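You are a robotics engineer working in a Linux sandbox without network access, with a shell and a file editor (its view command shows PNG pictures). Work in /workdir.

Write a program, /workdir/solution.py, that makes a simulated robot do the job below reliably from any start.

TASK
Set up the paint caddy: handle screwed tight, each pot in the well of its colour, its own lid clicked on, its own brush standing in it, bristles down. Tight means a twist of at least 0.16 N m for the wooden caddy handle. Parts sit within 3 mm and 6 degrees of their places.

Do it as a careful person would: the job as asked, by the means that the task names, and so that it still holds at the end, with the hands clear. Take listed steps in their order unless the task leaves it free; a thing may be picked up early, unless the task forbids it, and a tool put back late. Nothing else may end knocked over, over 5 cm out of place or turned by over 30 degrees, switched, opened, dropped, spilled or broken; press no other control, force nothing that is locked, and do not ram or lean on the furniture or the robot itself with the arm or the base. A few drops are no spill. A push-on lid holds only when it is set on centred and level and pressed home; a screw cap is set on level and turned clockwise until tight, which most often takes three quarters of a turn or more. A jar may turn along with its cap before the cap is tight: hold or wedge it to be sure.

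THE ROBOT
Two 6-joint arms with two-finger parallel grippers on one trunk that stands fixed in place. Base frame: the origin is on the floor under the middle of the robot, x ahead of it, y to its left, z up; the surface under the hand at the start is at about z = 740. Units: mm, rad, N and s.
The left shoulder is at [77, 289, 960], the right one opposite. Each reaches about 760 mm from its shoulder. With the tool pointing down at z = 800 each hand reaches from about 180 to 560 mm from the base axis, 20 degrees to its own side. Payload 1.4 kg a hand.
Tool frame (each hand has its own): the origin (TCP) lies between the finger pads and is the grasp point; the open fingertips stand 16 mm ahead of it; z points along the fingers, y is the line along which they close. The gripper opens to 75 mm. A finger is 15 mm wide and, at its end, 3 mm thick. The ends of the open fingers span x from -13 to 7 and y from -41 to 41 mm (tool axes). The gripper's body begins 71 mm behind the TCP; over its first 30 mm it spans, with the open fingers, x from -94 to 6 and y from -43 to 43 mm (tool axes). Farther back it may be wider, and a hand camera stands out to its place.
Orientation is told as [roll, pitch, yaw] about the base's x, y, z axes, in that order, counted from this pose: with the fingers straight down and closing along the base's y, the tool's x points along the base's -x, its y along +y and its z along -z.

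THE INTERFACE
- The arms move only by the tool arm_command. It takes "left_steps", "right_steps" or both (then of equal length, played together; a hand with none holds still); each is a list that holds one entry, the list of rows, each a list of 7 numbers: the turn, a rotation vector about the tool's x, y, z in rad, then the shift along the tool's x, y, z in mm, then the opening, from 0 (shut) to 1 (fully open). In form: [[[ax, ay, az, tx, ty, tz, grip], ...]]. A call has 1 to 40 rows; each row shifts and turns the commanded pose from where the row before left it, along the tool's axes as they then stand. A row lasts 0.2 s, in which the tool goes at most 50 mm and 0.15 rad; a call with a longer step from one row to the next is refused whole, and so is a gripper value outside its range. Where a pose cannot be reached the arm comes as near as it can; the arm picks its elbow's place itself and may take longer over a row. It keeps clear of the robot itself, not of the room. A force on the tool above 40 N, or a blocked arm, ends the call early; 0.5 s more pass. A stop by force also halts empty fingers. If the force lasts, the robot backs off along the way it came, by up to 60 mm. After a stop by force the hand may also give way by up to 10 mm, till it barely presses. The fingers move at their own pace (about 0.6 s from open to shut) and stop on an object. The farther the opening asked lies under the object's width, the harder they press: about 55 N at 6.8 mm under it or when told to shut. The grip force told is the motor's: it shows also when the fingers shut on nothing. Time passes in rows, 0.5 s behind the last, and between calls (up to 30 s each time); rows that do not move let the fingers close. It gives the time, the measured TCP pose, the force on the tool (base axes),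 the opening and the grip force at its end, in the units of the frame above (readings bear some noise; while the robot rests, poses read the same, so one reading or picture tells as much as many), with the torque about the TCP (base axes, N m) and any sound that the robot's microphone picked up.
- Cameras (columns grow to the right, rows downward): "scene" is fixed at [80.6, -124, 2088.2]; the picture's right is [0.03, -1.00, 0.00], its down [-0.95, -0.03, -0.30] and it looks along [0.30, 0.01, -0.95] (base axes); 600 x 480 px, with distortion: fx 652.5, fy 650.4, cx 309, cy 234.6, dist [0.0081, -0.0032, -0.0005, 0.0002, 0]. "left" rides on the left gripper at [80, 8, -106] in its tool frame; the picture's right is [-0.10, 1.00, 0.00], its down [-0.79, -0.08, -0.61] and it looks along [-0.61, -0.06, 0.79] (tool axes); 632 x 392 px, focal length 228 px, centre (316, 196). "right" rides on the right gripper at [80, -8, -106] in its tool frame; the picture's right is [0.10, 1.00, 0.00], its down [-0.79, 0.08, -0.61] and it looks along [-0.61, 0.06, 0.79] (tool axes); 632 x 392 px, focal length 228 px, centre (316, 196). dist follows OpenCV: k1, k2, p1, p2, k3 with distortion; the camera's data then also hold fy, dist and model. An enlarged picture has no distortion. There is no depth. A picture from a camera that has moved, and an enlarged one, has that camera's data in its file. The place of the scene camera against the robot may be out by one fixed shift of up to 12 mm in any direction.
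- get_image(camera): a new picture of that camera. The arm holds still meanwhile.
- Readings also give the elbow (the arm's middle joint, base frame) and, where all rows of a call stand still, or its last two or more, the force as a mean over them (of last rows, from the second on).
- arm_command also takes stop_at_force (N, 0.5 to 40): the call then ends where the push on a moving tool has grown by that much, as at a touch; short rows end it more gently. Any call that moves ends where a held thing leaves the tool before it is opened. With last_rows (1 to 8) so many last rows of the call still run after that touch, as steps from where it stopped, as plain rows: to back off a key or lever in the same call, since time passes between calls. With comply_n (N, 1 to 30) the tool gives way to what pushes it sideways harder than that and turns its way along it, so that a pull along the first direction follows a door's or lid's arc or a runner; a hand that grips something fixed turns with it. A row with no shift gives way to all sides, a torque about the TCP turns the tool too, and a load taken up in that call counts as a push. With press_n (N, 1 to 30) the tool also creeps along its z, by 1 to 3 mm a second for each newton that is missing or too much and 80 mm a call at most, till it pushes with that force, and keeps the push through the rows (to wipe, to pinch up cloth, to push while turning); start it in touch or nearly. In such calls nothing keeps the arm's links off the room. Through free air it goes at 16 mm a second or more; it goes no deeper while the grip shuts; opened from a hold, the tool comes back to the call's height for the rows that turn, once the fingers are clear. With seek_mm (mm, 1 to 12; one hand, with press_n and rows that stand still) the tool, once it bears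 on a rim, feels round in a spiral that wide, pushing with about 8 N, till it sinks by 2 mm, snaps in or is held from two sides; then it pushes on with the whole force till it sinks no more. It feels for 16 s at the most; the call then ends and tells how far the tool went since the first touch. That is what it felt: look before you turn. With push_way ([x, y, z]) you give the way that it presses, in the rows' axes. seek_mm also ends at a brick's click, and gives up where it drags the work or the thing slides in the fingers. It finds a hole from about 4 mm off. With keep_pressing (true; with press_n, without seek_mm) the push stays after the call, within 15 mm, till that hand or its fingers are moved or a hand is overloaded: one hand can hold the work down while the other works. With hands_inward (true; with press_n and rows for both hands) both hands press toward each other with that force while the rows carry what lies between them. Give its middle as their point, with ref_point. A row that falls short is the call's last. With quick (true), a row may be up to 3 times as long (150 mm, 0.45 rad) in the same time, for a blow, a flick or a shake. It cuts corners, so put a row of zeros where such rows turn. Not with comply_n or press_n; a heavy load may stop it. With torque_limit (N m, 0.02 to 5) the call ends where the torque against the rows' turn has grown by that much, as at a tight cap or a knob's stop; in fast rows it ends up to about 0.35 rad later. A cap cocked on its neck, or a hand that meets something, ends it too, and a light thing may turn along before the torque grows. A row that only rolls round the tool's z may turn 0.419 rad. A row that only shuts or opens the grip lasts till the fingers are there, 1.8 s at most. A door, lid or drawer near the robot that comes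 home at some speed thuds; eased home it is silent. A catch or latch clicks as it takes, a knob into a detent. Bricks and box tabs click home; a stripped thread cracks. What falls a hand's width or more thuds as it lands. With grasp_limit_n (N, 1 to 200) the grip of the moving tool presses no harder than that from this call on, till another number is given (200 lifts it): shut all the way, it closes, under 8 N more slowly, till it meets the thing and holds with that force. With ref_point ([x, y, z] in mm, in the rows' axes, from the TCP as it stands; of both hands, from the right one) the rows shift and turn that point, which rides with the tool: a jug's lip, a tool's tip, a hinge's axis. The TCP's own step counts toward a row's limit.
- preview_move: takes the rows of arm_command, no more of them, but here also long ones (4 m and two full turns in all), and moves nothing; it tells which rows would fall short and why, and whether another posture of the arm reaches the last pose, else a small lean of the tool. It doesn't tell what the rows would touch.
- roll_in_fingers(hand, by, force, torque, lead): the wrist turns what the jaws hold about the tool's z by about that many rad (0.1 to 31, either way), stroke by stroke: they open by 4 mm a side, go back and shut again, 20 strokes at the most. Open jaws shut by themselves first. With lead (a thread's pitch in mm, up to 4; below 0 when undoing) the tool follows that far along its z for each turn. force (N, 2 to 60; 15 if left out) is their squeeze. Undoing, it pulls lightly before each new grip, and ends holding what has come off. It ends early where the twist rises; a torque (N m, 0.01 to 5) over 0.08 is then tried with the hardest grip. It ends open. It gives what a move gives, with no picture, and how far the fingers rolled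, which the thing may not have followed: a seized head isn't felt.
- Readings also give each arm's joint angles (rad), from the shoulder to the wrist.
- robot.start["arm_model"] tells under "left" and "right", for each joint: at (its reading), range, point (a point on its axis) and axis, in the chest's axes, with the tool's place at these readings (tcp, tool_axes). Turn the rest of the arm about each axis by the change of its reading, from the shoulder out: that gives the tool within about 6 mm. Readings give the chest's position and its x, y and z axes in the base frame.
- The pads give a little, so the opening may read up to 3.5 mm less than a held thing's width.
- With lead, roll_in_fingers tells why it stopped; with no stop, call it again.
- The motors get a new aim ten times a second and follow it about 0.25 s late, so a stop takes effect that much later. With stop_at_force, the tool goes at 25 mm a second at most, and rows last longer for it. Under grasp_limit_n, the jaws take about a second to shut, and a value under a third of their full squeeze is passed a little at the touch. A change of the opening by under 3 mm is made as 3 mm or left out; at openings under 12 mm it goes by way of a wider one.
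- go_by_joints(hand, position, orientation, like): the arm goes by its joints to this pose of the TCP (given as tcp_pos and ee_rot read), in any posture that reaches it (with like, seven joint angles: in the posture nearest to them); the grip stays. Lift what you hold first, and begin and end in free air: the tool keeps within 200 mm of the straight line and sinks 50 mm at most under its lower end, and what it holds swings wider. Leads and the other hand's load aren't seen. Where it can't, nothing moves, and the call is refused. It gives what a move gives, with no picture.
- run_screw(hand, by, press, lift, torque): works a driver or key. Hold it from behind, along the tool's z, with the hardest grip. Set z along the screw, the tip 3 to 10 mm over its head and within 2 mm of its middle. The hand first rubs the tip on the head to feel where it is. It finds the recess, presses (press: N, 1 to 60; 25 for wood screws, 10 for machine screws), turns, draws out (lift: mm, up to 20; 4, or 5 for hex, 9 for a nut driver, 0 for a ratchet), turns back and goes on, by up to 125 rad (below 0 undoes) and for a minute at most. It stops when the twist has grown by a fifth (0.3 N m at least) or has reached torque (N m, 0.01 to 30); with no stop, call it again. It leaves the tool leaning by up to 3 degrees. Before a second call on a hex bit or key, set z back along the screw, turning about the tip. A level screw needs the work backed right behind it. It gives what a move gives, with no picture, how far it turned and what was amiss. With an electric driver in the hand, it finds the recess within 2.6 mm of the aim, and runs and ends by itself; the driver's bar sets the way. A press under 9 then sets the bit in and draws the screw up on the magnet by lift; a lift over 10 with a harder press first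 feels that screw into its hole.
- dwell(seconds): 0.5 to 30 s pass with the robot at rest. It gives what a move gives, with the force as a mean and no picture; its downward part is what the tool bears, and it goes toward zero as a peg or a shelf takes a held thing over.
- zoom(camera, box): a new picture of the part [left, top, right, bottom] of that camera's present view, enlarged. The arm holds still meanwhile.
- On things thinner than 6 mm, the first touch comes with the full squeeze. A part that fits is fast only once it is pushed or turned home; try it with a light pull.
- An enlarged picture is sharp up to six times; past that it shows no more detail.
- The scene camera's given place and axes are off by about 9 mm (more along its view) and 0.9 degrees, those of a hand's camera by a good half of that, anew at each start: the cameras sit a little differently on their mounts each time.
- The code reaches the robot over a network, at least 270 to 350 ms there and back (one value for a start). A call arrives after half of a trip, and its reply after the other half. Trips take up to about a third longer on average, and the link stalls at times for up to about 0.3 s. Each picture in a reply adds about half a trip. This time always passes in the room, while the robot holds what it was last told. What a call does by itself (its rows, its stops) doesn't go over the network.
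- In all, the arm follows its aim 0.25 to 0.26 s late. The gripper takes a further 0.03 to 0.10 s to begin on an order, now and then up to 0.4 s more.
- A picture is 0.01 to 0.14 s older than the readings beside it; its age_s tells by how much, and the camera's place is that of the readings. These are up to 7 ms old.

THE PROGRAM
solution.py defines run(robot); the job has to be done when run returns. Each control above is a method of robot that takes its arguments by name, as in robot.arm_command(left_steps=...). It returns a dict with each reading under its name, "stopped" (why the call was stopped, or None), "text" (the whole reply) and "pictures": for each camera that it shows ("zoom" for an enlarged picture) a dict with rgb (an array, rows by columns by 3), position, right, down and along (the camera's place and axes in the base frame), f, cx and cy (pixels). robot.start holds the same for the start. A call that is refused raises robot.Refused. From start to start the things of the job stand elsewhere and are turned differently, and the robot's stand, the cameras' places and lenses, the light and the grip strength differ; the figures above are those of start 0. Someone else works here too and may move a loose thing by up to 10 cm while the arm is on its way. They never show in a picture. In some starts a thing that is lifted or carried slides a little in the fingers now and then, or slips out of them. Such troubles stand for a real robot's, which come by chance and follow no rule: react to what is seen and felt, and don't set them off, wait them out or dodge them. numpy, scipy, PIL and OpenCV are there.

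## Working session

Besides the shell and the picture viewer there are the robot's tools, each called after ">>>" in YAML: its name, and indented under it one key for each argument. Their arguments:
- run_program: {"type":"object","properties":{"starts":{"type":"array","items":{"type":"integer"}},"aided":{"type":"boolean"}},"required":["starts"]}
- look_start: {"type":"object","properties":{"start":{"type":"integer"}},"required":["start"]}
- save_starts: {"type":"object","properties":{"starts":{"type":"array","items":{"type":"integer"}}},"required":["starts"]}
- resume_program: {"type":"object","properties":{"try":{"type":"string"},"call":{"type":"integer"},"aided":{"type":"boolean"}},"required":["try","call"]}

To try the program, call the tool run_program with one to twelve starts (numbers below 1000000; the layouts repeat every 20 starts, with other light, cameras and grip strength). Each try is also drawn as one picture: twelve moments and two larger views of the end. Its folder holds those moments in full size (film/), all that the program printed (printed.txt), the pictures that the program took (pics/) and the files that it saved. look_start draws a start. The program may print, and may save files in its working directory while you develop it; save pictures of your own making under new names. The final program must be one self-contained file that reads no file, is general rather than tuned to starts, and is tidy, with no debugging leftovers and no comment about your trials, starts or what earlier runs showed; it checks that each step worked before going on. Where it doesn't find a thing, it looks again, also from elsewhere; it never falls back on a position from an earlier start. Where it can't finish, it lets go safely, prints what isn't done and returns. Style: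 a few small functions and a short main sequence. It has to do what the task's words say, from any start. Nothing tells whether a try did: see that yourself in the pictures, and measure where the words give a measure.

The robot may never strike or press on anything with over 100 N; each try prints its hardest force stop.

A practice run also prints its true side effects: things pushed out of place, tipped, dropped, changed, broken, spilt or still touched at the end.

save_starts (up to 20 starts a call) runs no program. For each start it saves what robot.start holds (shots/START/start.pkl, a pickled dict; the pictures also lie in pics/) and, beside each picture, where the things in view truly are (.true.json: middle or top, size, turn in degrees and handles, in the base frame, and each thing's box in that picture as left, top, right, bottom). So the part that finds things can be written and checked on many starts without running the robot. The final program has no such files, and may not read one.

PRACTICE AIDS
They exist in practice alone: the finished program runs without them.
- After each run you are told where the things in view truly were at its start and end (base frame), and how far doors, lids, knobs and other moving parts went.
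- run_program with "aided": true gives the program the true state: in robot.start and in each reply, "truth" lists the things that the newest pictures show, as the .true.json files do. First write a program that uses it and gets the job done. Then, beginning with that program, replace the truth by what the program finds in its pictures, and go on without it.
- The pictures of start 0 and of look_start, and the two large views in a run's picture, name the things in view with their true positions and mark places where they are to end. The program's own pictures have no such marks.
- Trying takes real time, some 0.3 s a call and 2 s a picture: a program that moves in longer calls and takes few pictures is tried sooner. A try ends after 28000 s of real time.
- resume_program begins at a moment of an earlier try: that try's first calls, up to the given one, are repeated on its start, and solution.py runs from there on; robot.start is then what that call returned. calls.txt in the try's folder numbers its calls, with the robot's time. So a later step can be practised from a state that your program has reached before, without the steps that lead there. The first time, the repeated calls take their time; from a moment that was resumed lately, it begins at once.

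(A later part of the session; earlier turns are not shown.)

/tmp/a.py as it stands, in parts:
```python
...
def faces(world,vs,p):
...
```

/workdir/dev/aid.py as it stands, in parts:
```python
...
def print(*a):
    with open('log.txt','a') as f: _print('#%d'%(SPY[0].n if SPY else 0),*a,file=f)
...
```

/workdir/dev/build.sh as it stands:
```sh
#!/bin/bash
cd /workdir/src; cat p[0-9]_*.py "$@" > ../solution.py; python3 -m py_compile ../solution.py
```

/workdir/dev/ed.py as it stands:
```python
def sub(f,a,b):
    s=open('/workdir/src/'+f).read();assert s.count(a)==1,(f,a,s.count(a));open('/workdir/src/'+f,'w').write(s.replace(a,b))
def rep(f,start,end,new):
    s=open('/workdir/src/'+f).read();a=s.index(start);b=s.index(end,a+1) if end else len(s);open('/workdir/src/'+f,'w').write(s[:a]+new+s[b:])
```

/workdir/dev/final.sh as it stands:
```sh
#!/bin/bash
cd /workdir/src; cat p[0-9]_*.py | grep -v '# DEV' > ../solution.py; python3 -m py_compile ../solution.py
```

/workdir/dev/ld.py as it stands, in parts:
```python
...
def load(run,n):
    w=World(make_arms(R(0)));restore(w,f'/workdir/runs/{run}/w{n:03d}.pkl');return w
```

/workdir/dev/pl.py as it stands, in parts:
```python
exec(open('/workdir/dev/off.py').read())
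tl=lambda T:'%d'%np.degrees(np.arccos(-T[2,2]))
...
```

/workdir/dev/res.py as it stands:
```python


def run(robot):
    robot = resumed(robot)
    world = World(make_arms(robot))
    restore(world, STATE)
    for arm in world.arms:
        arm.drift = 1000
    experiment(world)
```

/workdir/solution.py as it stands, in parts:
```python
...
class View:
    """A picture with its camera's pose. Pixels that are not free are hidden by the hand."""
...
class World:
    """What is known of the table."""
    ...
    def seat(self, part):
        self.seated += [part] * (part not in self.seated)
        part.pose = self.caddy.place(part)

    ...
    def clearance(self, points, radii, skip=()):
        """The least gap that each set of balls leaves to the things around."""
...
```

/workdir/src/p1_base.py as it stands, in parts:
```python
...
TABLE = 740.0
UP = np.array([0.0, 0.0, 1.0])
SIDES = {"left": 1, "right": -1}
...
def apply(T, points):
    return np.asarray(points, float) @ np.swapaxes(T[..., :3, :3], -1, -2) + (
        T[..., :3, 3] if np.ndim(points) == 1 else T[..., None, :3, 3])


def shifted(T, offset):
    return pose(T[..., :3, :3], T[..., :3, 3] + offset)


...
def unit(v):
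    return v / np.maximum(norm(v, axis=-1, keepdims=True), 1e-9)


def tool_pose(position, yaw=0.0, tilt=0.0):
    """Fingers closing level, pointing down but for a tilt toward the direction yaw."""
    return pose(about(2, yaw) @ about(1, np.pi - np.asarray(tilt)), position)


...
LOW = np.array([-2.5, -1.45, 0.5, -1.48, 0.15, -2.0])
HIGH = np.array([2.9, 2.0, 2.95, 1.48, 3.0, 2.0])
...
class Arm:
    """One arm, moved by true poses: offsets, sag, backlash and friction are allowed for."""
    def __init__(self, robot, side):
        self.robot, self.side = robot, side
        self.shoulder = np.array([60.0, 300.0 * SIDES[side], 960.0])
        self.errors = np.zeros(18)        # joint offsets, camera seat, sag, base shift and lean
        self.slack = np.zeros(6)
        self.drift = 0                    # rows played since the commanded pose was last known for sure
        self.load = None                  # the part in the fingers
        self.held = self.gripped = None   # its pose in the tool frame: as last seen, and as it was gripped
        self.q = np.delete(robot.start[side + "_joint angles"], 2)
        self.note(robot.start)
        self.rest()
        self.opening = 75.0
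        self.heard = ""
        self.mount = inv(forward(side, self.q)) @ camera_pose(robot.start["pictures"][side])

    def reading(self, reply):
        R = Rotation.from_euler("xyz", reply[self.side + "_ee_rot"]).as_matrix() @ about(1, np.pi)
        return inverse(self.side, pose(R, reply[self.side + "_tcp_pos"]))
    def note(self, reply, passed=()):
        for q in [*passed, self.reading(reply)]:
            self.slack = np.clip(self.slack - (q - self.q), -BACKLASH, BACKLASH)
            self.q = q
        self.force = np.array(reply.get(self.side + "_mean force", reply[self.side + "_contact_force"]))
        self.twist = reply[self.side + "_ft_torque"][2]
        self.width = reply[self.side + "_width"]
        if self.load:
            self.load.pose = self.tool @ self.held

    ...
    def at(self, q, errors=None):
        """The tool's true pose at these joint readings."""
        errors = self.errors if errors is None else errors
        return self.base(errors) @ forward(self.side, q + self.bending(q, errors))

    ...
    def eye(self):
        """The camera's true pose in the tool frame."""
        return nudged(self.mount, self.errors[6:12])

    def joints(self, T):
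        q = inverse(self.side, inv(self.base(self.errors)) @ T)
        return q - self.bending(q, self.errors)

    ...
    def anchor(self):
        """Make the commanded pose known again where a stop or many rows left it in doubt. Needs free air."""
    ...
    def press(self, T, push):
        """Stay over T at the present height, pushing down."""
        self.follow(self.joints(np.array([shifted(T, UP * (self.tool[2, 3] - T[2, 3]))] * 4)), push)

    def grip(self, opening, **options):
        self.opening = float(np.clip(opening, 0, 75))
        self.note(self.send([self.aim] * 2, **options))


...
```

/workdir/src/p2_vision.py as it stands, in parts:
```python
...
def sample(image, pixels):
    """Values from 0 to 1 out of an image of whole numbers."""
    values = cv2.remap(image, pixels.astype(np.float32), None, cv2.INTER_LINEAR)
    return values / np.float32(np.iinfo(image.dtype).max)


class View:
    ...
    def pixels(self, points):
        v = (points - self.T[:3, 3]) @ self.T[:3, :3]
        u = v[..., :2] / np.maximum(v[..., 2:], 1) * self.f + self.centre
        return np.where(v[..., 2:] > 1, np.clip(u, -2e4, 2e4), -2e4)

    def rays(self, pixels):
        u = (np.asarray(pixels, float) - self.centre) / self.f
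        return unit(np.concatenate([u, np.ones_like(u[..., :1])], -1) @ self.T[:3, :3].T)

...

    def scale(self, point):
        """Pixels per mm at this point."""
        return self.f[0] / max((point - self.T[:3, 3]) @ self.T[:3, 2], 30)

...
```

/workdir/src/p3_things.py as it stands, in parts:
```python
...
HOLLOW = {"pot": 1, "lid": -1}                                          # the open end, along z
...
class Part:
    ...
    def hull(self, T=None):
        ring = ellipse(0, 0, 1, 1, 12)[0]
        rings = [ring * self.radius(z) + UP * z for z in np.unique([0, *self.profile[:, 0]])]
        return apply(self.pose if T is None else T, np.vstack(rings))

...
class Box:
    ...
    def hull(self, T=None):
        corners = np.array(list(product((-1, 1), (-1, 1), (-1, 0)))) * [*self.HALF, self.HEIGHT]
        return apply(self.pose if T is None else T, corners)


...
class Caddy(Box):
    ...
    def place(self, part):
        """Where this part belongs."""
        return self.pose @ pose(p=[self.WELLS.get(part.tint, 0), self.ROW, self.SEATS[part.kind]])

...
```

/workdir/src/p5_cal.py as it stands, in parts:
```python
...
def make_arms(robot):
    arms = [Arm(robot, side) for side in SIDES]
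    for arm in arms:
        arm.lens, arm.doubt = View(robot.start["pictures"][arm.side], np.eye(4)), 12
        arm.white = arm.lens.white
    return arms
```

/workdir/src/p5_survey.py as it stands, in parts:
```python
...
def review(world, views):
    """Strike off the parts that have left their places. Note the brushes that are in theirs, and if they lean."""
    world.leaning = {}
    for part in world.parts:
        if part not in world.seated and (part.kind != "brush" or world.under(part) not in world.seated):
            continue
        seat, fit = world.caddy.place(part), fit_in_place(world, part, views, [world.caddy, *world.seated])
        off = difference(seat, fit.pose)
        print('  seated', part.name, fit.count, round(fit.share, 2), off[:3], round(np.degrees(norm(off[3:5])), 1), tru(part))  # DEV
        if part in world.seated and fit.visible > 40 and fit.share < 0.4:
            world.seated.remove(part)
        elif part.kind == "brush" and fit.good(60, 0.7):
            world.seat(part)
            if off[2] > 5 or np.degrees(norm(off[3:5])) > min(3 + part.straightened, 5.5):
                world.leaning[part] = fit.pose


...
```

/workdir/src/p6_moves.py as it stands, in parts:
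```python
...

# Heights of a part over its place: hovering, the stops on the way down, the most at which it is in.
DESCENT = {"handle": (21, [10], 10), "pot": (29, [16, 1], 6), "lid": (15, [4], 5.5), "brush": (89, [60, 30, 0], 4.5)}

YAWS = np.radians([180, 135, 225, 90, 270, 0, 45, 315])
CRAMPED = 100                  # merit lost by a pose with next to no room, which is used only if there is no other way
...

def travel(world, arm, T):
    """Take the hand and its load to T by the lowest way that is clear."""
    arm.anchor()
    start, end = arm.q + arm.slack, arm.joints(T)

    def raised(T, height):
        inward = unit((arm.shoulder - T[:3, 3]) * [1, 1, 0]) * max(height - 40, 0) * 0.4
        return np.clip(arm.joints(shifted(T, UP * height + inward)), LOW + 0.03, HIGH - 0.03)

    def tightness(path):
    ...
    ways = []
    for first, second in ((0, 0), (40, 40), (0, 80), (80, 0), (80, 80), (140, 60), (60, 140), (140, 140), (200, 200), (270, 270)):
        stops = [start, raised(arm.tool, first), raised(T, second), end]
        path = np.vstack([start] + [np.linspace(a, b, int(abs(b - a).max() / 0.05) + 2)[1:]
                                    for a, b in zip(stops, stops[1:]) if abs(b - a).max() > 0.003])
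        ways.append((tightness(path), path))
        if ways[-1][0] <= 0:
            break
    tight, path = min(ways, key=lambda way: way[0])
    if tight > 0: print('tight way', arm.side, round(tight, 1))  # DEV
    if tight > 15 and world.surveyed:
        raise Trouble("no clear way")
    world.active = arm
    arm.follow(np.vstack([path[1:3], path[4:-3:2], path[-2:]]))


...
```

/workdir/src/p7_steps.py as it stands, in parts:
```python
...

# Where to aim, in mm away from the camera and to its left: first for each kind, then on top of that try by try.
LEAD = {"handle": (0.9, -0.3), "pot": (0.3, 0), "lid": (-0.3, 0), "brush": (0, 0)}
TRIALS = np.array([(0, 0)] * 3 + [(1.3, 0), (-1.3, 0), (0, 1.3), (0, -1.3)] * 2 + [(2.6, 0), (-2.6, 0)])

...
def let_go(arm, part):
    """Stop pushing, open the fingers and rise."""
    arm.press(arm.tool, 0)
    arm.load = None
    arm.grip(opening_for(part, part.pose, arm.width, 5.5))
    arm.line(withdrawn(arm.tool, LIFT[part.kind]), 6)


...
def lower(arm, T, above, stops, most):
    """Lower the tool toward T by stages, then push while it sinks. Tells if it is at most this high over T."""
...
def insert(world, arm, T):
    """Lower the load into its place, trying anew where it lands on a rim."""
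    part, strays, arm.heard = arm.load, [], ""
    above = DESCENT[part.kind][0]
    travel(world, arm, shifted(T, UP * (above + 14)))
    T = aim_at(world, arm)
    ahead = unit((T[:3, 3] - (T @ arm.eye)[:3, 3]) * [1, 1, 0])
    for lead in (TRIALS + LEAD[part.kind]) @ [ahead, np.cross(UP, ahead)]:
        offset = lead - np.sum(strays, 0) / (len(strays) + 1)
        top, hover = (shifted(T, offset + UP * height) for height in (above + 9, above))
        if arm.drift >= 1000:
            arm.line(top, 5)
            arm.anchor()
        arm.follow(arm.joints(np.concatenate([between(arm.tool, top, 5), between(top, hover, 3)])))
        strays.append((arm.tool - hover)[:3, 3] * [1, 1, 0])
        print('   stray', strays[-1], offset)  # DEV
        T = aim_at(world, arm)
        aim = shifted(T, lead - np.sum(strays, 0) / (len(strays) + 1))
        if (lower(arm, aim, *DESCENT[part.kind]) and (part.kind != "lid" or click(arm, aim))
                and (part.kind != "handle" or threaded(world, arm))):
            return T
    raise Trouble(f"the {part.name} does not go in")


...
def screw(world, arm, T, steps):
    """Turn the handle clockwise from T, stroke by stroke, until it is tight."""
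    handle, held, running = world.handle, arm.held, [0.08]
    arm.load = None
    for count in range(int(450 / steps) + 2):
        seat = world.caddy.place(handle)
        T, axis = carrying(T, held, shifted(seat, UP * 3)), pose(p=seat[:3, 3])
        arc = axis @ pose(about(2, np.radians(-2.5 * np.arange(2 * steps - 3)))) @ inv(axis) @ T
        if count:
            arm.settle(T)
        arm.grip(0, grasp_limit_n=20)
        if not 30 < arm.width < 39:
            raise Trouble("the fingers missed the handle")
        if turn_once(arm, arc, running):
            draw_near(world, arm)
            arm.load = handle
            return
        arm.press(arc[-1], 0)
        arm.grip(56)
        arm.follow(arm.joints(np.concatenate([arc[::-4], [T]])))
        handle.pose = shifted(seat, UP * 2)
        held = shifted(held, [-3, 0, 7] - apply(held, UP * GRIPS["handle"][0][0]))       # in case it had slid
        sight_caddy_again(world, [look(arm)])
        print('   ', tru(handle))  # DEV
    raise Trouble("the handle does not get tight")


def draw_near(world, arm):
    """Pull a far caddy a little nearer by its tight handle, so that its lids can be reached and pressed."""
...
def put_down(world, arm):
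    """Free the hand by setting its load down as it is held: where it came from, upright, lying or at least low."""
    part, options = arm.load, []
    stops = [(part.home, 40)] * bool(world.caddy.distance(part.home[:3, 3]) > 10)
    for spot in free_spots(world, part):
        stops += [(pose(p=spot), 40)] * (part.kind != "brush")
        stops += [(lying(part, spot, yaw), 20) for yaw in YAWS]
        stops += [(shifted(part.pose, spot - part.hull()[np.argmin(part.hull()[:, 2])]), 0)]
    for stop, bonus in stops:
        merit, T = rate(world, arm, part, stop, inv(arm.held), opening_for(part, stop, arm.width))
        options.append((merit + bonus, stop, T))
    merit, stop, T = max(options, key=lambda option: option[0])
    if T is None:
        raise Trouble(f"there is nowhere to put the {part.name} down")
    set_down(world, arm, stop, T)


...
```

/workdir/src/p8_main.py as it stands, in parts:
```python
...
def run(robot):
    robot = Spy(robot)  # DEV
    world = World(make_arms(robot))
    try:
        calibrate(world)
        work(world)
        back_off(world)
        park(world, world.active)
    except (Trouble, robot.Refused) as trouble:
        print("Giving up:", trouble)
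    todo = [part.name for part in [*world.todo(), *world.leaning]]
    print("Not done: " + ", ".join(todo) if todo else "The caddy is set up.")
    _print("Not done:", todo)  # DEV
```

```bash
cd /workdir; cat > /tmp/u.py <<'EOF'
import glob,re,sys,numpy as np
rows=[]
for f in sorted(glob.glob('/workdir/runs/'+sys.argv[1]+'/log.txt')):
    L=open(f).read().split('\n')
    for i,l in enumerate(L):
        if ' under lid' in l and i+1<len(L) and 'down' in L[i+1]:
            h=[x for x in L[i-4:i] if ' held ' in x][-1]
            c=[x for x in L[i-4:i] if ' caddy ' in x][-1]
            A=lambda s:[np.array(x.split(),float) for x in re.findall(r'\[([-\d. ]+)\]',s[:s.index('([')])]
            t=lambda l:eval(l[l.index('(['):])
            be=A(h)[2];bt=np.array(t(h)[0]);d,le=A(l);lt=np.array(t(l)[0])
            n=int(l.split()[3])
            new=((bt-lt)-(be-le))[:2];old=((bt-lt)-(be-(le-d)))[:2]
            rows.append((np.hypot(*old),np.hypot(*new)))
            print(f.split('/')[-2],l.split()[0],'lid',n,l.split()[4],'caddy',c.split()[2],'d',d[:2],'old',old.round(1),'new',new.round(1),'tilt',t(h)[2])
print(np.sqrt((np.array(rows)**2).mean(0)),np.max(rows,0))
EOF
python3 /tmp/u.py '049*'
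```

```text
049_start149 #641 lid 25 1.0 caddy 0 d [1.4 2.2] old [-0.8 -1.2] new [0.6 1. ] tilt 1
049_start149 #666 lid 29 1.0 caddy 6 d [ 1.1 -0.2] old [-1.5 -0.6] new [-0.4 -0.8] tilt 1
049_start149 #691 lid 25 1.0 caddy 89 d [0.3 0.2] old [-0.1 -0.8] new [ 0.2 -0.6] tilt 1
049_start149 #716 lid 27 1.0 caddy 95 d [0.3 0.1] old [-1.  0.] new [-0.7  0.1] tilt 2
049_start150 #589 lid 0 0.0 caddy 0 d [0. 0.] old [-0.9 -0.6] new [-0.9 -0.6] tilt 1
049_start150 #614 lid 0 0.0 caddy 0 d [0. 0.] old [-1.7  0.4] new [-1.7  0.4] tilt 1
049_start150 #639 lid 33 1.0 caddy 170 d [-0.7  0.6] old [0.4 0.1] new [-0.3  0.7] tilt 2
049_start150 #664 lid 48 0.96 caddy 249 d [0.9 0.6] old [-0.1 -0.6] new [0.8 0. ] tilt 2
049_start151 #611 lid 0 0.0 caddy 0 d [0. 0.] old [-2.2  0.4] new [-2.2  0.4] tilt 0
049_start151 #636 lid 28 0.9 caddy 76 d [0.8 0.4] old [-0.7 -0.1] new [0.1 0.3] tilt 2
049_start151 #661 lid 64 0.89 caddy 213 d [ 0.5 -0.6] old [-0.2  2.1] new [0.3 1.5] tilt 2
049_start151 #686 lid 71 1.0 caddy 305 d [0.1 0.6] old [1. 0.] new [1.1 0.6] tilt 2
049_start152 #627 lid 0 0.0 caddy 0 d [0. 0.] old [ 1.3 -1. ] new [ 1.3 -1. ] tilt 1
049_start152 #652 lid 21 1.0 caddy 6 d [-0.5  1.8] old [ 0.7 -0.9] new [0.2 0.9] tilt 1
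049_start152 #677 lid 53 0.87 caddy 183 d [ 0.7 -0.1] old [1.  0.5] new [1.7 0.4] tilt 2
049_start152 #702 lid 65 0.98 caddy 249 d [ 0.6 -0.4] old [0.8 1.1] new [1.4 0.7] tilt 2
049_start153 #678 lid 19 1.0 caddy 9 d [-0.1  0.3] old [ 0.5 -0.4] new [ 0.4 -0.1] tilt 2
049_start153 #703 lid 23 1.0 caddy 29 d [ 0.4 -0.2] old [0.8 1. ] new [1.2 0.8] tilt 2
049_start153 #728 lid 15 1.0 caddy 11 d [-1.  -1.9] old [-0.2  0.9] new [-1.2 -1. ] tilt 1
049_start153 #754 lid 0 0.0 caddy 0 d [0. 0.] old [-3.  -2.3] new [-3.  -2.3] tilt 1
049_start154 #716 lid 56 1.0 caddy 27 d [-0.8  1.3] old [ 2.1 -1.4] new [ 1.3 -0.1] tilt 1
049_start154 #741 lid 25 1.0 caddy 8 d [-1.2 -0.2] old [ 2.  -0.7] new [ 0.8 -0.9] tilt 2
049_start154 #767 lid 0 0.0 caddy 109 d [0. 0.] old [0.9 1.6] new [0.9 1.6] tilt 0
049_start154 #793 lid 70 0.97 caddy 41 d [0.4 0.2] old [ 0.3 -1.6] new [ 0.7 -1.4] tilt 2
049_start155 #625 lid 0 0.0 caddy 0 d [0. 0.] old [-0.6  1.4] new [-0.6  1.4] tilt 0
049_start155 #650 lid 0 0.0 caddy 2 d [0. 0.] old [ 4.1 -3.4] new [ 4.1 -3.4] tilt 2
049_start155 #676 lid 38 1.0 caddy 161 d [0.4 1.2] old [-0.3 -2.2] new [ 0.1 -1. ] tilt 2
049_start155 #701 lid 70 0.97 caddy 303 d [0.6 0.7] old [ 0.3 -1.2] new [ 0.9 -0.5] tilt 1
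049_start156 #687 lid 0 0.0 caddy 0 d [0. 0.] old [-1.2  0.2] new [-1.2  0.2] tilt 1
049_start156 #712 lid 0 0.0 caddy 0 d [0. 0.] old [-1.6  0.7] new [-1.6  0.7] tilt 1
049_start156 #737 lid 35 0.97 caddy 170 d [0.7 0.8] old [-0.6 -0.2] new [0.1 0.6] tilt 2
049_start156 #762 lid 68 0.96 caddy 287 d [-0.3  0.4] old [1.  0.1] new [0.7 0.5] tilt 2
[1.82260116 1.70385592] [5.32634959 5.32634959]
```

```bash
cd /workdir; grep -n "DESCENT" src/*.py; cat src/p5_cal.py; grep -h -A12 '"wooden caddy handle"' $(ls runs/049_start149/pics/*.true.json 2>/dev/null | tail -1) | head -30; ls runs/049_start149 | grep -v "^d\|^w\|^views"
```

```text
src/p6_moves.py:13:DESCENT = {"handle": (21, [10], 10), "pot": (29, [16, 1], 6), "lid": (15, [4], 5.5), "brush": (89, [60, 30, 0], 4.5)}
src/p6_moves.py:42:    return max(LIFT[part.kind], (DESCENT[part.kind][0] + 12) * (world.caddy.distance(at[:3, 3]) < 0))
src/p7_steps.py:59:    entry = apply(seat, ellipse(0, 0, 36, 36, 8)[0] + UP * (DESCENT[part.kind][0] - 22))
src/p7_steps.py:194:    above = DESCENT[part.kind][0]
src/p7_steps.py:209:        if (lower(arm, aim, *DESCENT[part.kind]) and (part.kind != "lid" or click(arm, aim))
src/p7_steps.py:339:    lower(arm, T, 4, [0], DESCENT["brush"][2])


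# ---------------------------------------------------------------- looking and calibrating

def look(arm, points=None):
    """A view from the hand's camera, enlarged on these points if any are given."""
    if points is None:
        picture = arm.robot.get_image(camera=arm.side)["pictures"][arm.side]
    else:
        u = arm.lens.pixels(apply(inv(arm.tool @ arm.eye), points))
        size = np.array(arm.lens.free.shape[::-1])
        low, high = np.clip(u.min(0), 0, size), np.clip(u.max(0), 0, size)
        half = (size - 0.01) * np.clip(((high - low) / size).max(), 0.2, 1) / 2
        middle = np.clip((low + high) / 2, half, size - half)
        box = np.r_[middle - half, middle + half].tolist()
        picture = arm.robot.zoom(camera=arm.side, box=box)["pictures"]["zoom"]
    q = inverse(arm.side, camera_pose(picture) @ inv(arm.mount)) + arm.slack
    view = View(picture, arm.at(q) @ arm.eye, None if points is None else arm.white)
    view.q, view.tool, arm.white = q, arm.at(q), view.white
    view.free[view.cover([apply(view.tool, h) for h in hand_hulls(arm.width)], arm.doubt * view.f[0] / 130)] = 0
    return view


def fan(arm):
    """Poses high over the arm's half of the table, from which its camera sweeps it."""
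    s = SIDES[arm.side]
    return [tool_pose([x, y * s, 980], yaw * s, tilt) for x, y, yaw, tilt in
            ((270, 480, -0.9, 0), (280, 450, 0.3, 0), (400, 520, 0.6, 0.3), (490, 400, 0, 0.5), (400, 300, 0, 0.15),
             (490, 100, -0.2, 0.5), (380, 100, -0.3, 0.15), (280, 100, -0.4, 0), (260, 150, -1.4, 0), (260, 130, 0.9, 0))]


def parking(arm):
    s = SIDES[arm.side]
    return tool_pose([240, 500 * s, 1040], 0.7 * s, 0.3)


def spot_caddy(world, view, anywhere):
    """Search a view for the caddy, near its last place or anywhere, and fit it freely."""
    caddy = world.caddy
    if anywhere:
        guess = caddy.search(view, (480, view.T[1, 3]), (220, 420), np.radians(np.arange(0, 360, 8)), (0.92, 1.08))
    else:
        yaws = np.arctan2(caddy.pose[1, 0], caddy.pose[0, 0]) + np.linspace(-0.2, 0.2, 7)
        guess = caddy.search(view, caddy.pose[:3, 3], (110, 110), yaws, (0.88, 1, 1.14))
    return Fit(caddy, [view], guess, [30] * 3 + [0.1] * 3, 20)


def find_caddy(world, arm):
    for T in np.roll(fan(arm), -4, 0):
        arm.swing(T)
        view = look(arm)
        fit = spot_caddy(world, view, True)
        shot(view, 'find: %d %.2f' % (fit.count, fit.share), [fit], [(world.caddy, fit.pose)])  # DEV
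        if fit.good(130, 0.75):
            world.caddy.pose = levelled(fit.pose)
            return
    if world.caddy.pose is None:
        raise Trouble("the caddy is not to be seen")


def solve_errors(arm, sightings, caddy, freedom):
    """Fit the arm's errors, and the caddy's place on the table as far as it is free, to the sightings.

    A sighting holds joint readings, the caddy in the camera's frame and its covariance.
    """
    Q, seen, covariances = (np.array(column) for column in zip(*sightings))
    spread = np.r_[[0.03, 0.015, 0.015, 0.05, 0.05, 0.05], [7] * 3, [0.006] * 3, 0.2, [10, 10, 15], [0.015] * 2,
                   np.array([100, 100, 0.3]) * freedom]

    def placed(x):
        return nudged(caddy, [x[18], x[19], 0, 0, 0, x[20]])

    def misses(x, dq=0):
        return difference(seen, inv(arm.at(Q + dq, x[:18]) @ nudged(arm.mount, x[6:12])) @ placed(x))

    x = np.r_[arm.errors, 0, 0, 0]
    loose = np.stack([misses(x, dq) - misses(x) for dq in np.eye(6) * 0.001], -1)
    weights = inv(np.linalg.cholesky(2 * covariances + loose @ loose.swapaxes(1, 2)))
    for _ in range(4):
        miss, J = jacobian(lambda x: np.r_[(weights @ misses(x)[..., None]).ravel(), x / spread], x, spread * 1e-3)
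        x = x - spread * np.linalg.lstsq(J * spread, miss, rcond=None)[0]
    arm.errors = x[:18]
    return placed(x), norm(miss[:-len(x)].reshape(-1, 6), axis=1)


def calibration_poses(arm, caddy, count):
    """Poses high over the table from which the caddy is in view, as unlike each other as can be."""
    rng, n, aim = np.random.default_rng(0), 8000, caddy.pose[:3, 3]
    places = rng.uniform([220, aim[1] - 350, 940], [520, aim[1] + 350, 1020], (n, 3))
    T = tool_pose(places, rng.uniform(-2, 2, n), rng.uniform(-0.4, 0.9, n)) @ pose(about(0, rng.uniform(-0.5, 0.5, n)))
    T = T[(arm.room(T) > 0.08) & (T[:, 1, 3] * SIDES[arm.side] > -150)]
    corners = apply(caddy.pose, [[x, y, 0] for x in (-150, 0, 150) for y in (-45, 45)])
    u = arm.lens.pixels(apply(inv(T @ arm.eye), corners))
    inside = ((u > [30, 15]) & (u < [600, 150])).all(-1).sum(-1)
    eye = (T @ arm.eye)[:, :3, 3]
    keep = (inside >= 4) & (eye[:, 2] > 970) & (unit(eye - aim)[:, 2] > 0.45) & (eye[:, 0] > 170)
    T, q, near = T[keep], arm.joints(T[keep]), 1 - norm(eye[keep] - aim, axis=1) / 1000
    chosen = [int(np.argmax(near))]
    while len(chosen) < count:
        chosen.append(int(np.argmax(norm(q[:, None] - q[chosen], axis=2).min(1) * near)))
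    return T[[chosen[0]] + sorted(chosen[1:], key=lambda i: q[i, 5])]


def sight_caddy(world, arm):
    """Look at the caddy from many poses, fitting the arm's errors on the way."""
    for attempt in range(3):
        if attempt or world.caddy.pose is None:
            find_caddy(world, arm)
        sightings = []
        for T in calibration_poses(arm, world.caddy, 11):
            arm.swing(T)
            view = look(arm)
            fit = spot_caddy(world, view, False)
            shot(view, 'cal: %d %.2f' % (fit.count, fit.share), [fit], [(world.caddy, fit.pose)])  # DEV
            if fit.good(90, 0.75):
                sightings.append((view.q, inv(view.T) @ fit.pose, fit.covariance))
                world.caddy.pose, misses = solve_errors(arm, sightings, world.caddy.pose, 1)
        print('cal', arm.side, misses, world.caddy.pose[:2, 3], np.degrees(arm.errors[:6]), arm.errors[6:9], arm.errors[12:16], np.degrees(arm.errors[16:]))  # DEV
        if len(sightings) >= 6 and max(misses) < 5:
            arm.swing(parking(arm))
            return sightings, world.caddy.pose
    raise Trouble(f"the {arm.side} arm could not be calibrated")


def calibrate(world):
    """Calibrate both arms in one frame. The first makes sure that the caddy stayed where it was."""
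    left, right = world.arms
    for arm in world.arms:
        arm.swing(parking(arm))
    for _ in range(3):
        (first, A), (second, B) = sight_caddy(world, left), sight_caddy(world, right)
        for arm, sightings in ((left, first), (right, second)):
            world.caddy.pose, _ = solve_errors(arm, sightings, nudged(A, difference(A, B) / 2), 1e-4)
            arm.doubt = 1
        left.swing(calibration_poses(left, world.caddy, 1)[0])
        fit = spot_caddy(world, look(left), False)
        left.swing(parking(left))
        print('check', fit.count, fit.share, difference(world.caddy.pose, fit.pose))  # DEV
        if fit.good(90, 0.75) and norm(fit.pose[:2, 3] - world.caddy.pose[:2, 3]) < 6:
            return
    raise Trouble("the caddy does not keep still")


def make_arms(robot):
    arms = [Arm(robot, side) for side in SIDES]
    for arm in arms:
        arm.lens, arm.doubt = View(robot.start["pictures"][arm.side], np.eye(4)), 12
        arm.white = arm.lens.white
    return arms
calls.txt
film
film.png
log.txt
pics
printed.txt
replies.txt
solution.py
```

```bash
cd /workdir; cat > /tmp/e.py <<'EOF'
import sys;sys.path.insert(0,'/workdir/dev')
from ed import *
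rep('p6_moves.py','# Heights of a part over its place','YAWS =','''# Heights of a part over its place: arriving, hovering, the stops on the way down, the most at which it is in.
Descent = namedtuple("Descent", "arrive hover stops most")
DESCENT = {"handle": Descent(35, 21, [10], 10), "pot": Descent(43, 29, [16, 1], 6),
           "lid": Descent(29, 15, [4], 5.5), "brush": Descent(103, 60, [30, 0], 4.5)}

''')
sub('p6_moves.py','(DESCENT[part.kind][0] + 12) *','(DESCENT[part.kind].arrive - 2) *')
sub('p7_steps.py','(DESCENT[part.kind][0] - 22)','(DESCENT[part.kind].arrive - 36)')
sub('p7_steps.py','''    above = DESCENT[part.kind][0]
    travel(world, arm, shifted(T, UP * (above + 14)))''','''    arrive, above, stops, most = DESCENT[part.kind]
    travel(world, arm, shifted(T, UP * arrive))''')
sub('p7_steps.py','lower(arm, aim, *DESCENT[part.kind])','lower(arm, aim, above, stops, most)')
sub('p7_steps.py','DESCENT["brush"][2]','DESCENT["brush"].most')
rep('p5_cal.py','\n\ndef make_arms(robot):',None,'')
sub('p1_base.py','''        self.heard = ""
''','''        self.heard = ""
        self.lens = View(robot.start["pictures"][side], np.eye(4))
        self.white = self.lens.white      # the colour of grey things in its latest picture
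        self.doubt = 12                   # how far off the fingers may be in its pictures
''')
sub('p8_main.py','World(make_arms(robot))','World([Arm(robot, side) for side in SIDES])')
EOF
python3 /tmp/e.py; sed -i 's/World(make_arms(robot))/World([Arm(robot, side) for side in SIDES])/' dev/res.py; grep -ln make_arms dev/*.py; tail -5 src/p5_cal.py; dev/final.sh; awk 'length>120{print FILENAME": "FNR": "length}' solution.py; python3 -m pyflakes solution.py 2>&1 | head; wc -l solution.py
```

```text
dev/e10.py
dev/e11.py
dev/e12.py
dev/e13.py
dev/e14.py
dev/e15.py
dev/e2.py
dev/e3.py
dev/e4.py
dev/e5.py
dev/e7.py
dev/final_038.py
dev/inject.py
dev/ld.py
dev/pl.py
dev/t.py
        left.swing(parking(left))
        print('check', fit.count, fit.share, difference(world.caddy.pose, fit.pose))  # DEV
        if fit.good(90, 0.75) and norm(fit.pose[:2, 3] - world.caddy.pose[:2, 3]) < 6:
            return
    raise Trouble("the caddy does not keep still")
solution.py: 569: 123
solution.py: 768: 122
solution.py: 946: 123
solution.py: 998: 128
solution.py: 1123: 121
solution.py: 1298: 130
python3.13: No module named pyflakes
1756 solution.py
```

```bash
cd /workdir; echo '
def make_arms(robot): return [Arm(robot, side) for side in SIDES]' >> dev/aid.py
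cat > dev/lint.py <<'EOF'
import ast,sys,collections
src=open('/workdir/solution.py').read();t=ast.parse(src)
loads=collections.Counter(n.id for n in ast.walk(t) if isinstance(n,ast.Name) and isinstance(n.ctx,ast.Load))
attrs=collections.Counter(n.attr for n in ast.walk(t) if isinstance(n,ast.Attribute) and isinstance(n.ctx,ast.Load))
for n in ast.walk(t):
    if isinstance(n,(ast.FunctionDef,ast.ClassDef)) and not loads[n.name] and not attrs[n.name] and not n.name.startswith('__'): print('unused def',n.name)
    if isinstance(n,(ast.Import,ast.ImportFrom)):
        for a in n.names:
            if not loads[(a.asname or a.name).split('.')[0]]: print('unused import',a.name)
    if isinstance(n,ast.Attribute) and isinstance(n.ctx,ast.Store) and not attrs[n.attr]: print('unused attr',n.attr,n.lineno)
    if isinstance(n,ast.FunctionDef):
        l={m.id for m in ast.walk(n) if isinstance(m,ast.Name) and isinstance(m.ctx,ast.Load)}
        for m in ast.walk(n):
            if isinstance(m,ast.Name) and isinstance(m.ctx,ast.Store) and m.id not in l and m.id!='_': print('unused var',n.name,m.id)
        for a in n.args.args:
            if a.arg not in l and a.arg!='self': print('unused arg',n.name,a.arg)
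        if n.end_lineno-n.lineno>28: print('long',n.name,n.end_lineno-n.lineno)
for n in t.body:
    if isinstance(n,ast.Assign):
        for m in ast.walk(n.targets[0]):
            if isinstance(m,ast.Name) and not loads[m.id]: print('unused const',m.id)
import builtins
defined={n.id for n in ast.walk(t) if isinstance(n,ast.Name) and isinstance(n.ctx,ast.Store)}|{n.name for n in ast.walk(t) if isinstance(n,(ast.FunctionDef,ast.ClassDef,ast.ExceptHandler))}|{n.arg for n in ast.walk(t) if isinstance(n,ast.arg)}|{(a.asname or a.name) for n in ast.walk(t) if isinstance(n,(ast.Import,ast.ImportFrom)) for a in n.names}|set(dir(builtins))
print('undefined',set(loads)-defined)
for i,l in enumerate(src.split('\n')):
    if len(l)>120: print(i+1,l)
EOF
python3 dev/lint.py
```

```text
long travel 32
unused def on_level
long __init__ 30
unused arg outline eye
unused attr force 182
undefined set()
569                 rows += [(edge + axes[k] * t, axes[k], unit(faces.sum(0))) for t in np.arange(5 - half[k], half[k] - 4, 4)]
768              (490, 100, -0.2, 0.5), (380, 100, -0.3, 0.15), (280, 100, -0.4, 0), (260, 150, -1.4, 0), (260, 130, 0.9, 0))]
946     return sorted(views, key=lambda view: -sample(view.free, view.pixels(points)[None]).mean() * view.scale(points[0]))[:5]
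998         for axis in unit(np.array([UP, a, b, c, a + b, a - b, b + c, b - c, a + c, a - c] if part.kind in HOLLOW else [c, -c])):
1123         for tilt in np.radians(np.arange(-180, 180, 7.5) if height < part.length / 2 - 1 else np.arange(-135, 136, 7.5)):
1298     for first, second in ((0, 0), (40, 40), (0, 80), (80, 0), (80, 80), (140, 60), (60, 140), (140, 140), (200, 200), (270, 270)):
```

```bash
cd /workdir; grep -n "rays(" src/*.py; cat > /tmp/e.py <<'EOF'
import sys;sys.path.insert(0,'/workdir/dev')
from ed import *
rep('p2_vision.py','    def rays(self, pixels):','    def scale(self','')
sub('p1_base.py','''reply[self.side + "_contact_force"]))
''','''reply[self.side + "_contact_force"]))  # DEV
''')
sub('p3_things.py','''                rows += [(edge + axes[k] * t, axes[k], unit(faces.sum(0))) for t in np.arange(5 - half[k], half[k] - 4, 4)]
''','''                rows += [(edge + axes[k] * t, axes[k], unit(faces.sum(0)))
                         for t in np.arange(5 - half[k], half[k] - 4, 4)]
''')
rep('p5_cal.py','    s = SIDES[arm.side]\n    return [tool_pose([x, y * s, 980]','\n\ndef parking','''    s = SIDES[arm.side]
    stops = ((270, 480, -0.9, 0), (280, 450, 0.3, 0), (400, 520, 0.6, 0.3), (490, 400, 0, 0.5), (400, 300, 0, 0.15),
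             (490, 100, -0.2, 0.5), (380, 100, -0.3, 0.15), (280, 100, -0.4, 0), (260, 150, -1.4, 0),
             (260, 130, 0.9, 0))
    return [tool_pose([x, y * s, 980], yaw * s, tilt) for x, y, yaw, tilt in stops]
''')
sub('p5_survey.py','''    return sorted(views, key=lambda view: -sample(view.free, view.pixels(points)[None]).mean() * view.scale(points[0]))[:5]
''','''    merits = [sample(view.free, view.pixels(points)[None]).mean() * view.scale(points[0]) for view in views]
    return [views[k] for k in np.argsort(merits)[::-1][:5]]
''')
sub('p5_survey.py','''        for axis in unit(np.array([UP, a, b, c, a + b, a - b, b + c, b - c, a + c, a - c] if part.kind in HOLLOW else [c, -c])):
''','''        axes = [UP, a, b, c, a + b, a - b, b + c, b - c, a + c, a - c] if part.kind in HOLLOW else [c, -c]
        for axis in unit(np.array(axes)):
''')
sub('p6_moves.py','''        for tilt in np.radians(np.arange(-180, 180, 7.5) if height < part.length / 2 - 1 else np.arange(-135, 136, 7.5)):
''','''        tilts = np.arange(-180, 180, 7.5) if height < part.length / 2 - 1 else np.arange(-135, 136, 7.5)
        for tilt in np.radians(tilts):
''')
rep('p6_moves.py','def travel(world, arm, T):','    tight, path = min(ways','''def tightness(world, arm, path):
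    """By how much a path in joint angles lacks room at its worst. Near its ends it needs less."""
    tools = arm.at(path)
    gap = world.gap(arm, tools, max(arm.opening, arm.width), [arm.load])
    if arm.load:
        points = apply(tools, arm.load.hull(arm.held))
        gap = np.minimum(gap, np.minimum(world.clearance(points, 0, [arm.load]), points[..., 2].min(-1) - TABLE))
    away = [norm(tools[:, :3, 3] - tools[k, :3, 3], axis=1) for k in (0, -1)]
    slope = 0.1 if world.surveyed else 0.6
    need = np.minimum(gap[0] - 2 + slope * away[0], gap[-1] - 2 + slope * away[1]).clip(max=18)
    return (need - gap).max()


def raised(arm, T, height):
    """Joint angles for a pose this high over T, drawn in toward the shoulder."""
    inward = unit((arm.shoulder - T[:3, 3]) * [1, 1, 0]) * max(height - 40, 0) * 0.4
    return np.clip(arm.joints(shifted(T, UP * height + inward)), LOW + 0.03, HIGH - 0.03)


def travel(world, arm, T):
    """Take the hand and its load to T by the lowest way that is clear."""
    arm.anchor()
    start, end, ways = arm.q + arm.slack, arm.joints(T), []
    for first, second in RISES:
        stops = [start, raised(arm, arm.tool, first), raised(arm, T, second), end]
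        path = np.vstack([start] + [np.linspace(a, b, int(abs(b - a).max() / 0.05) + 2)[1:]
                                    for a, b in zip(stops, stops[1:]) if abs(b - a).max() > 0.003])
        ways.append((tightness(world, arm, path), path))
        if ways[-1][0] <= 0:
            break
''')
sub('p6_moves.py','YAWS = np','''RISES = (0, 0), (40, 40), (0, 80), (80, 0), (80, 80), (140, 60), (60, 140), (140, 140), (200, 200), (270, 270)
YAWS = np''')
sub('p7_steps.py','''    arm.press(arm.tool, 0)
    arm.load = None
    arm.grip(opening_for''','''    arm.load = None
    arm.press(arm.tool, 0)
    arm.grip(opening_for''')
sub('p7_steps.py','''            draw_near(world, arm)
            arm.load = handle
            return
''','''            return draw_near(world, arm)
''')
sub('p7_steps.py','''    world.seat(part)
    let_go(arm, part)
    part.pose = world.caddy.place(part)
''','''    world.seat(part)
    let_go(arm, part)
''')
sub('p7_steps.py','max(options, key=lambda option: option[0])','max(options, key=lambda option: option[0], default=(0, None, None))')
sub('p7_steps.py','TRIALS = np','SEARCH = np')
sub('p7_steps.py','(TRIALS + LEAD','(SEARCH + LEAD')
sub('p7_steps.py','first for each kind, then on top of that try by try.','for each kind, and on top of that at each new descent.')
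EOF
python3 /tmp/e.py; dev/final.sh; python3 dev/lint.py; sed -n '/^def travel/,/^def carrying/p' solution.py
```

```text
src/p2_vision.py:52:    def rays(self, pixels):
src/p2_vision.py:57:        rays = self.rays(pixels)
long __init__ 30
unused arg outline eye
undefined set()
def travel(world, arm, T):
    """Take the hand and its load to T by the lowest way that is clear."""
    arm.anchor()
    start, end, ways = arm.q + arm.slack, arm.joints(T), []
    for first, second in RISES:
        stops = [start, raised(arm, arm.tool, first), raised(arm, T, second), end]
        path = np.vstack([start] + [np.linspace(a, b, int(abs(b - a).max() / 0.05) + 2)[1:]
                                    for a, b in zip(stops, stops[1:]) if abs(b - a).max() > 0.003])
        ways.append((tightness(world, arm, path), path))
        if ways[-1][0] <= 0:
            break
    tight, path = min(ways, key=lambda way: way[0])
    if tight > 15 and world.surveyed:
        raise Trouble("no clear way")
    world.active = arm
    arm.follow(np.vstack([path[1:3], path[4:-3:2], path[-2:]]))


def carrying(tool, held, goal):
```

```bash
cd /workdir; dev/build.sh ../dev/aid.py
```

```text
(no output)
```

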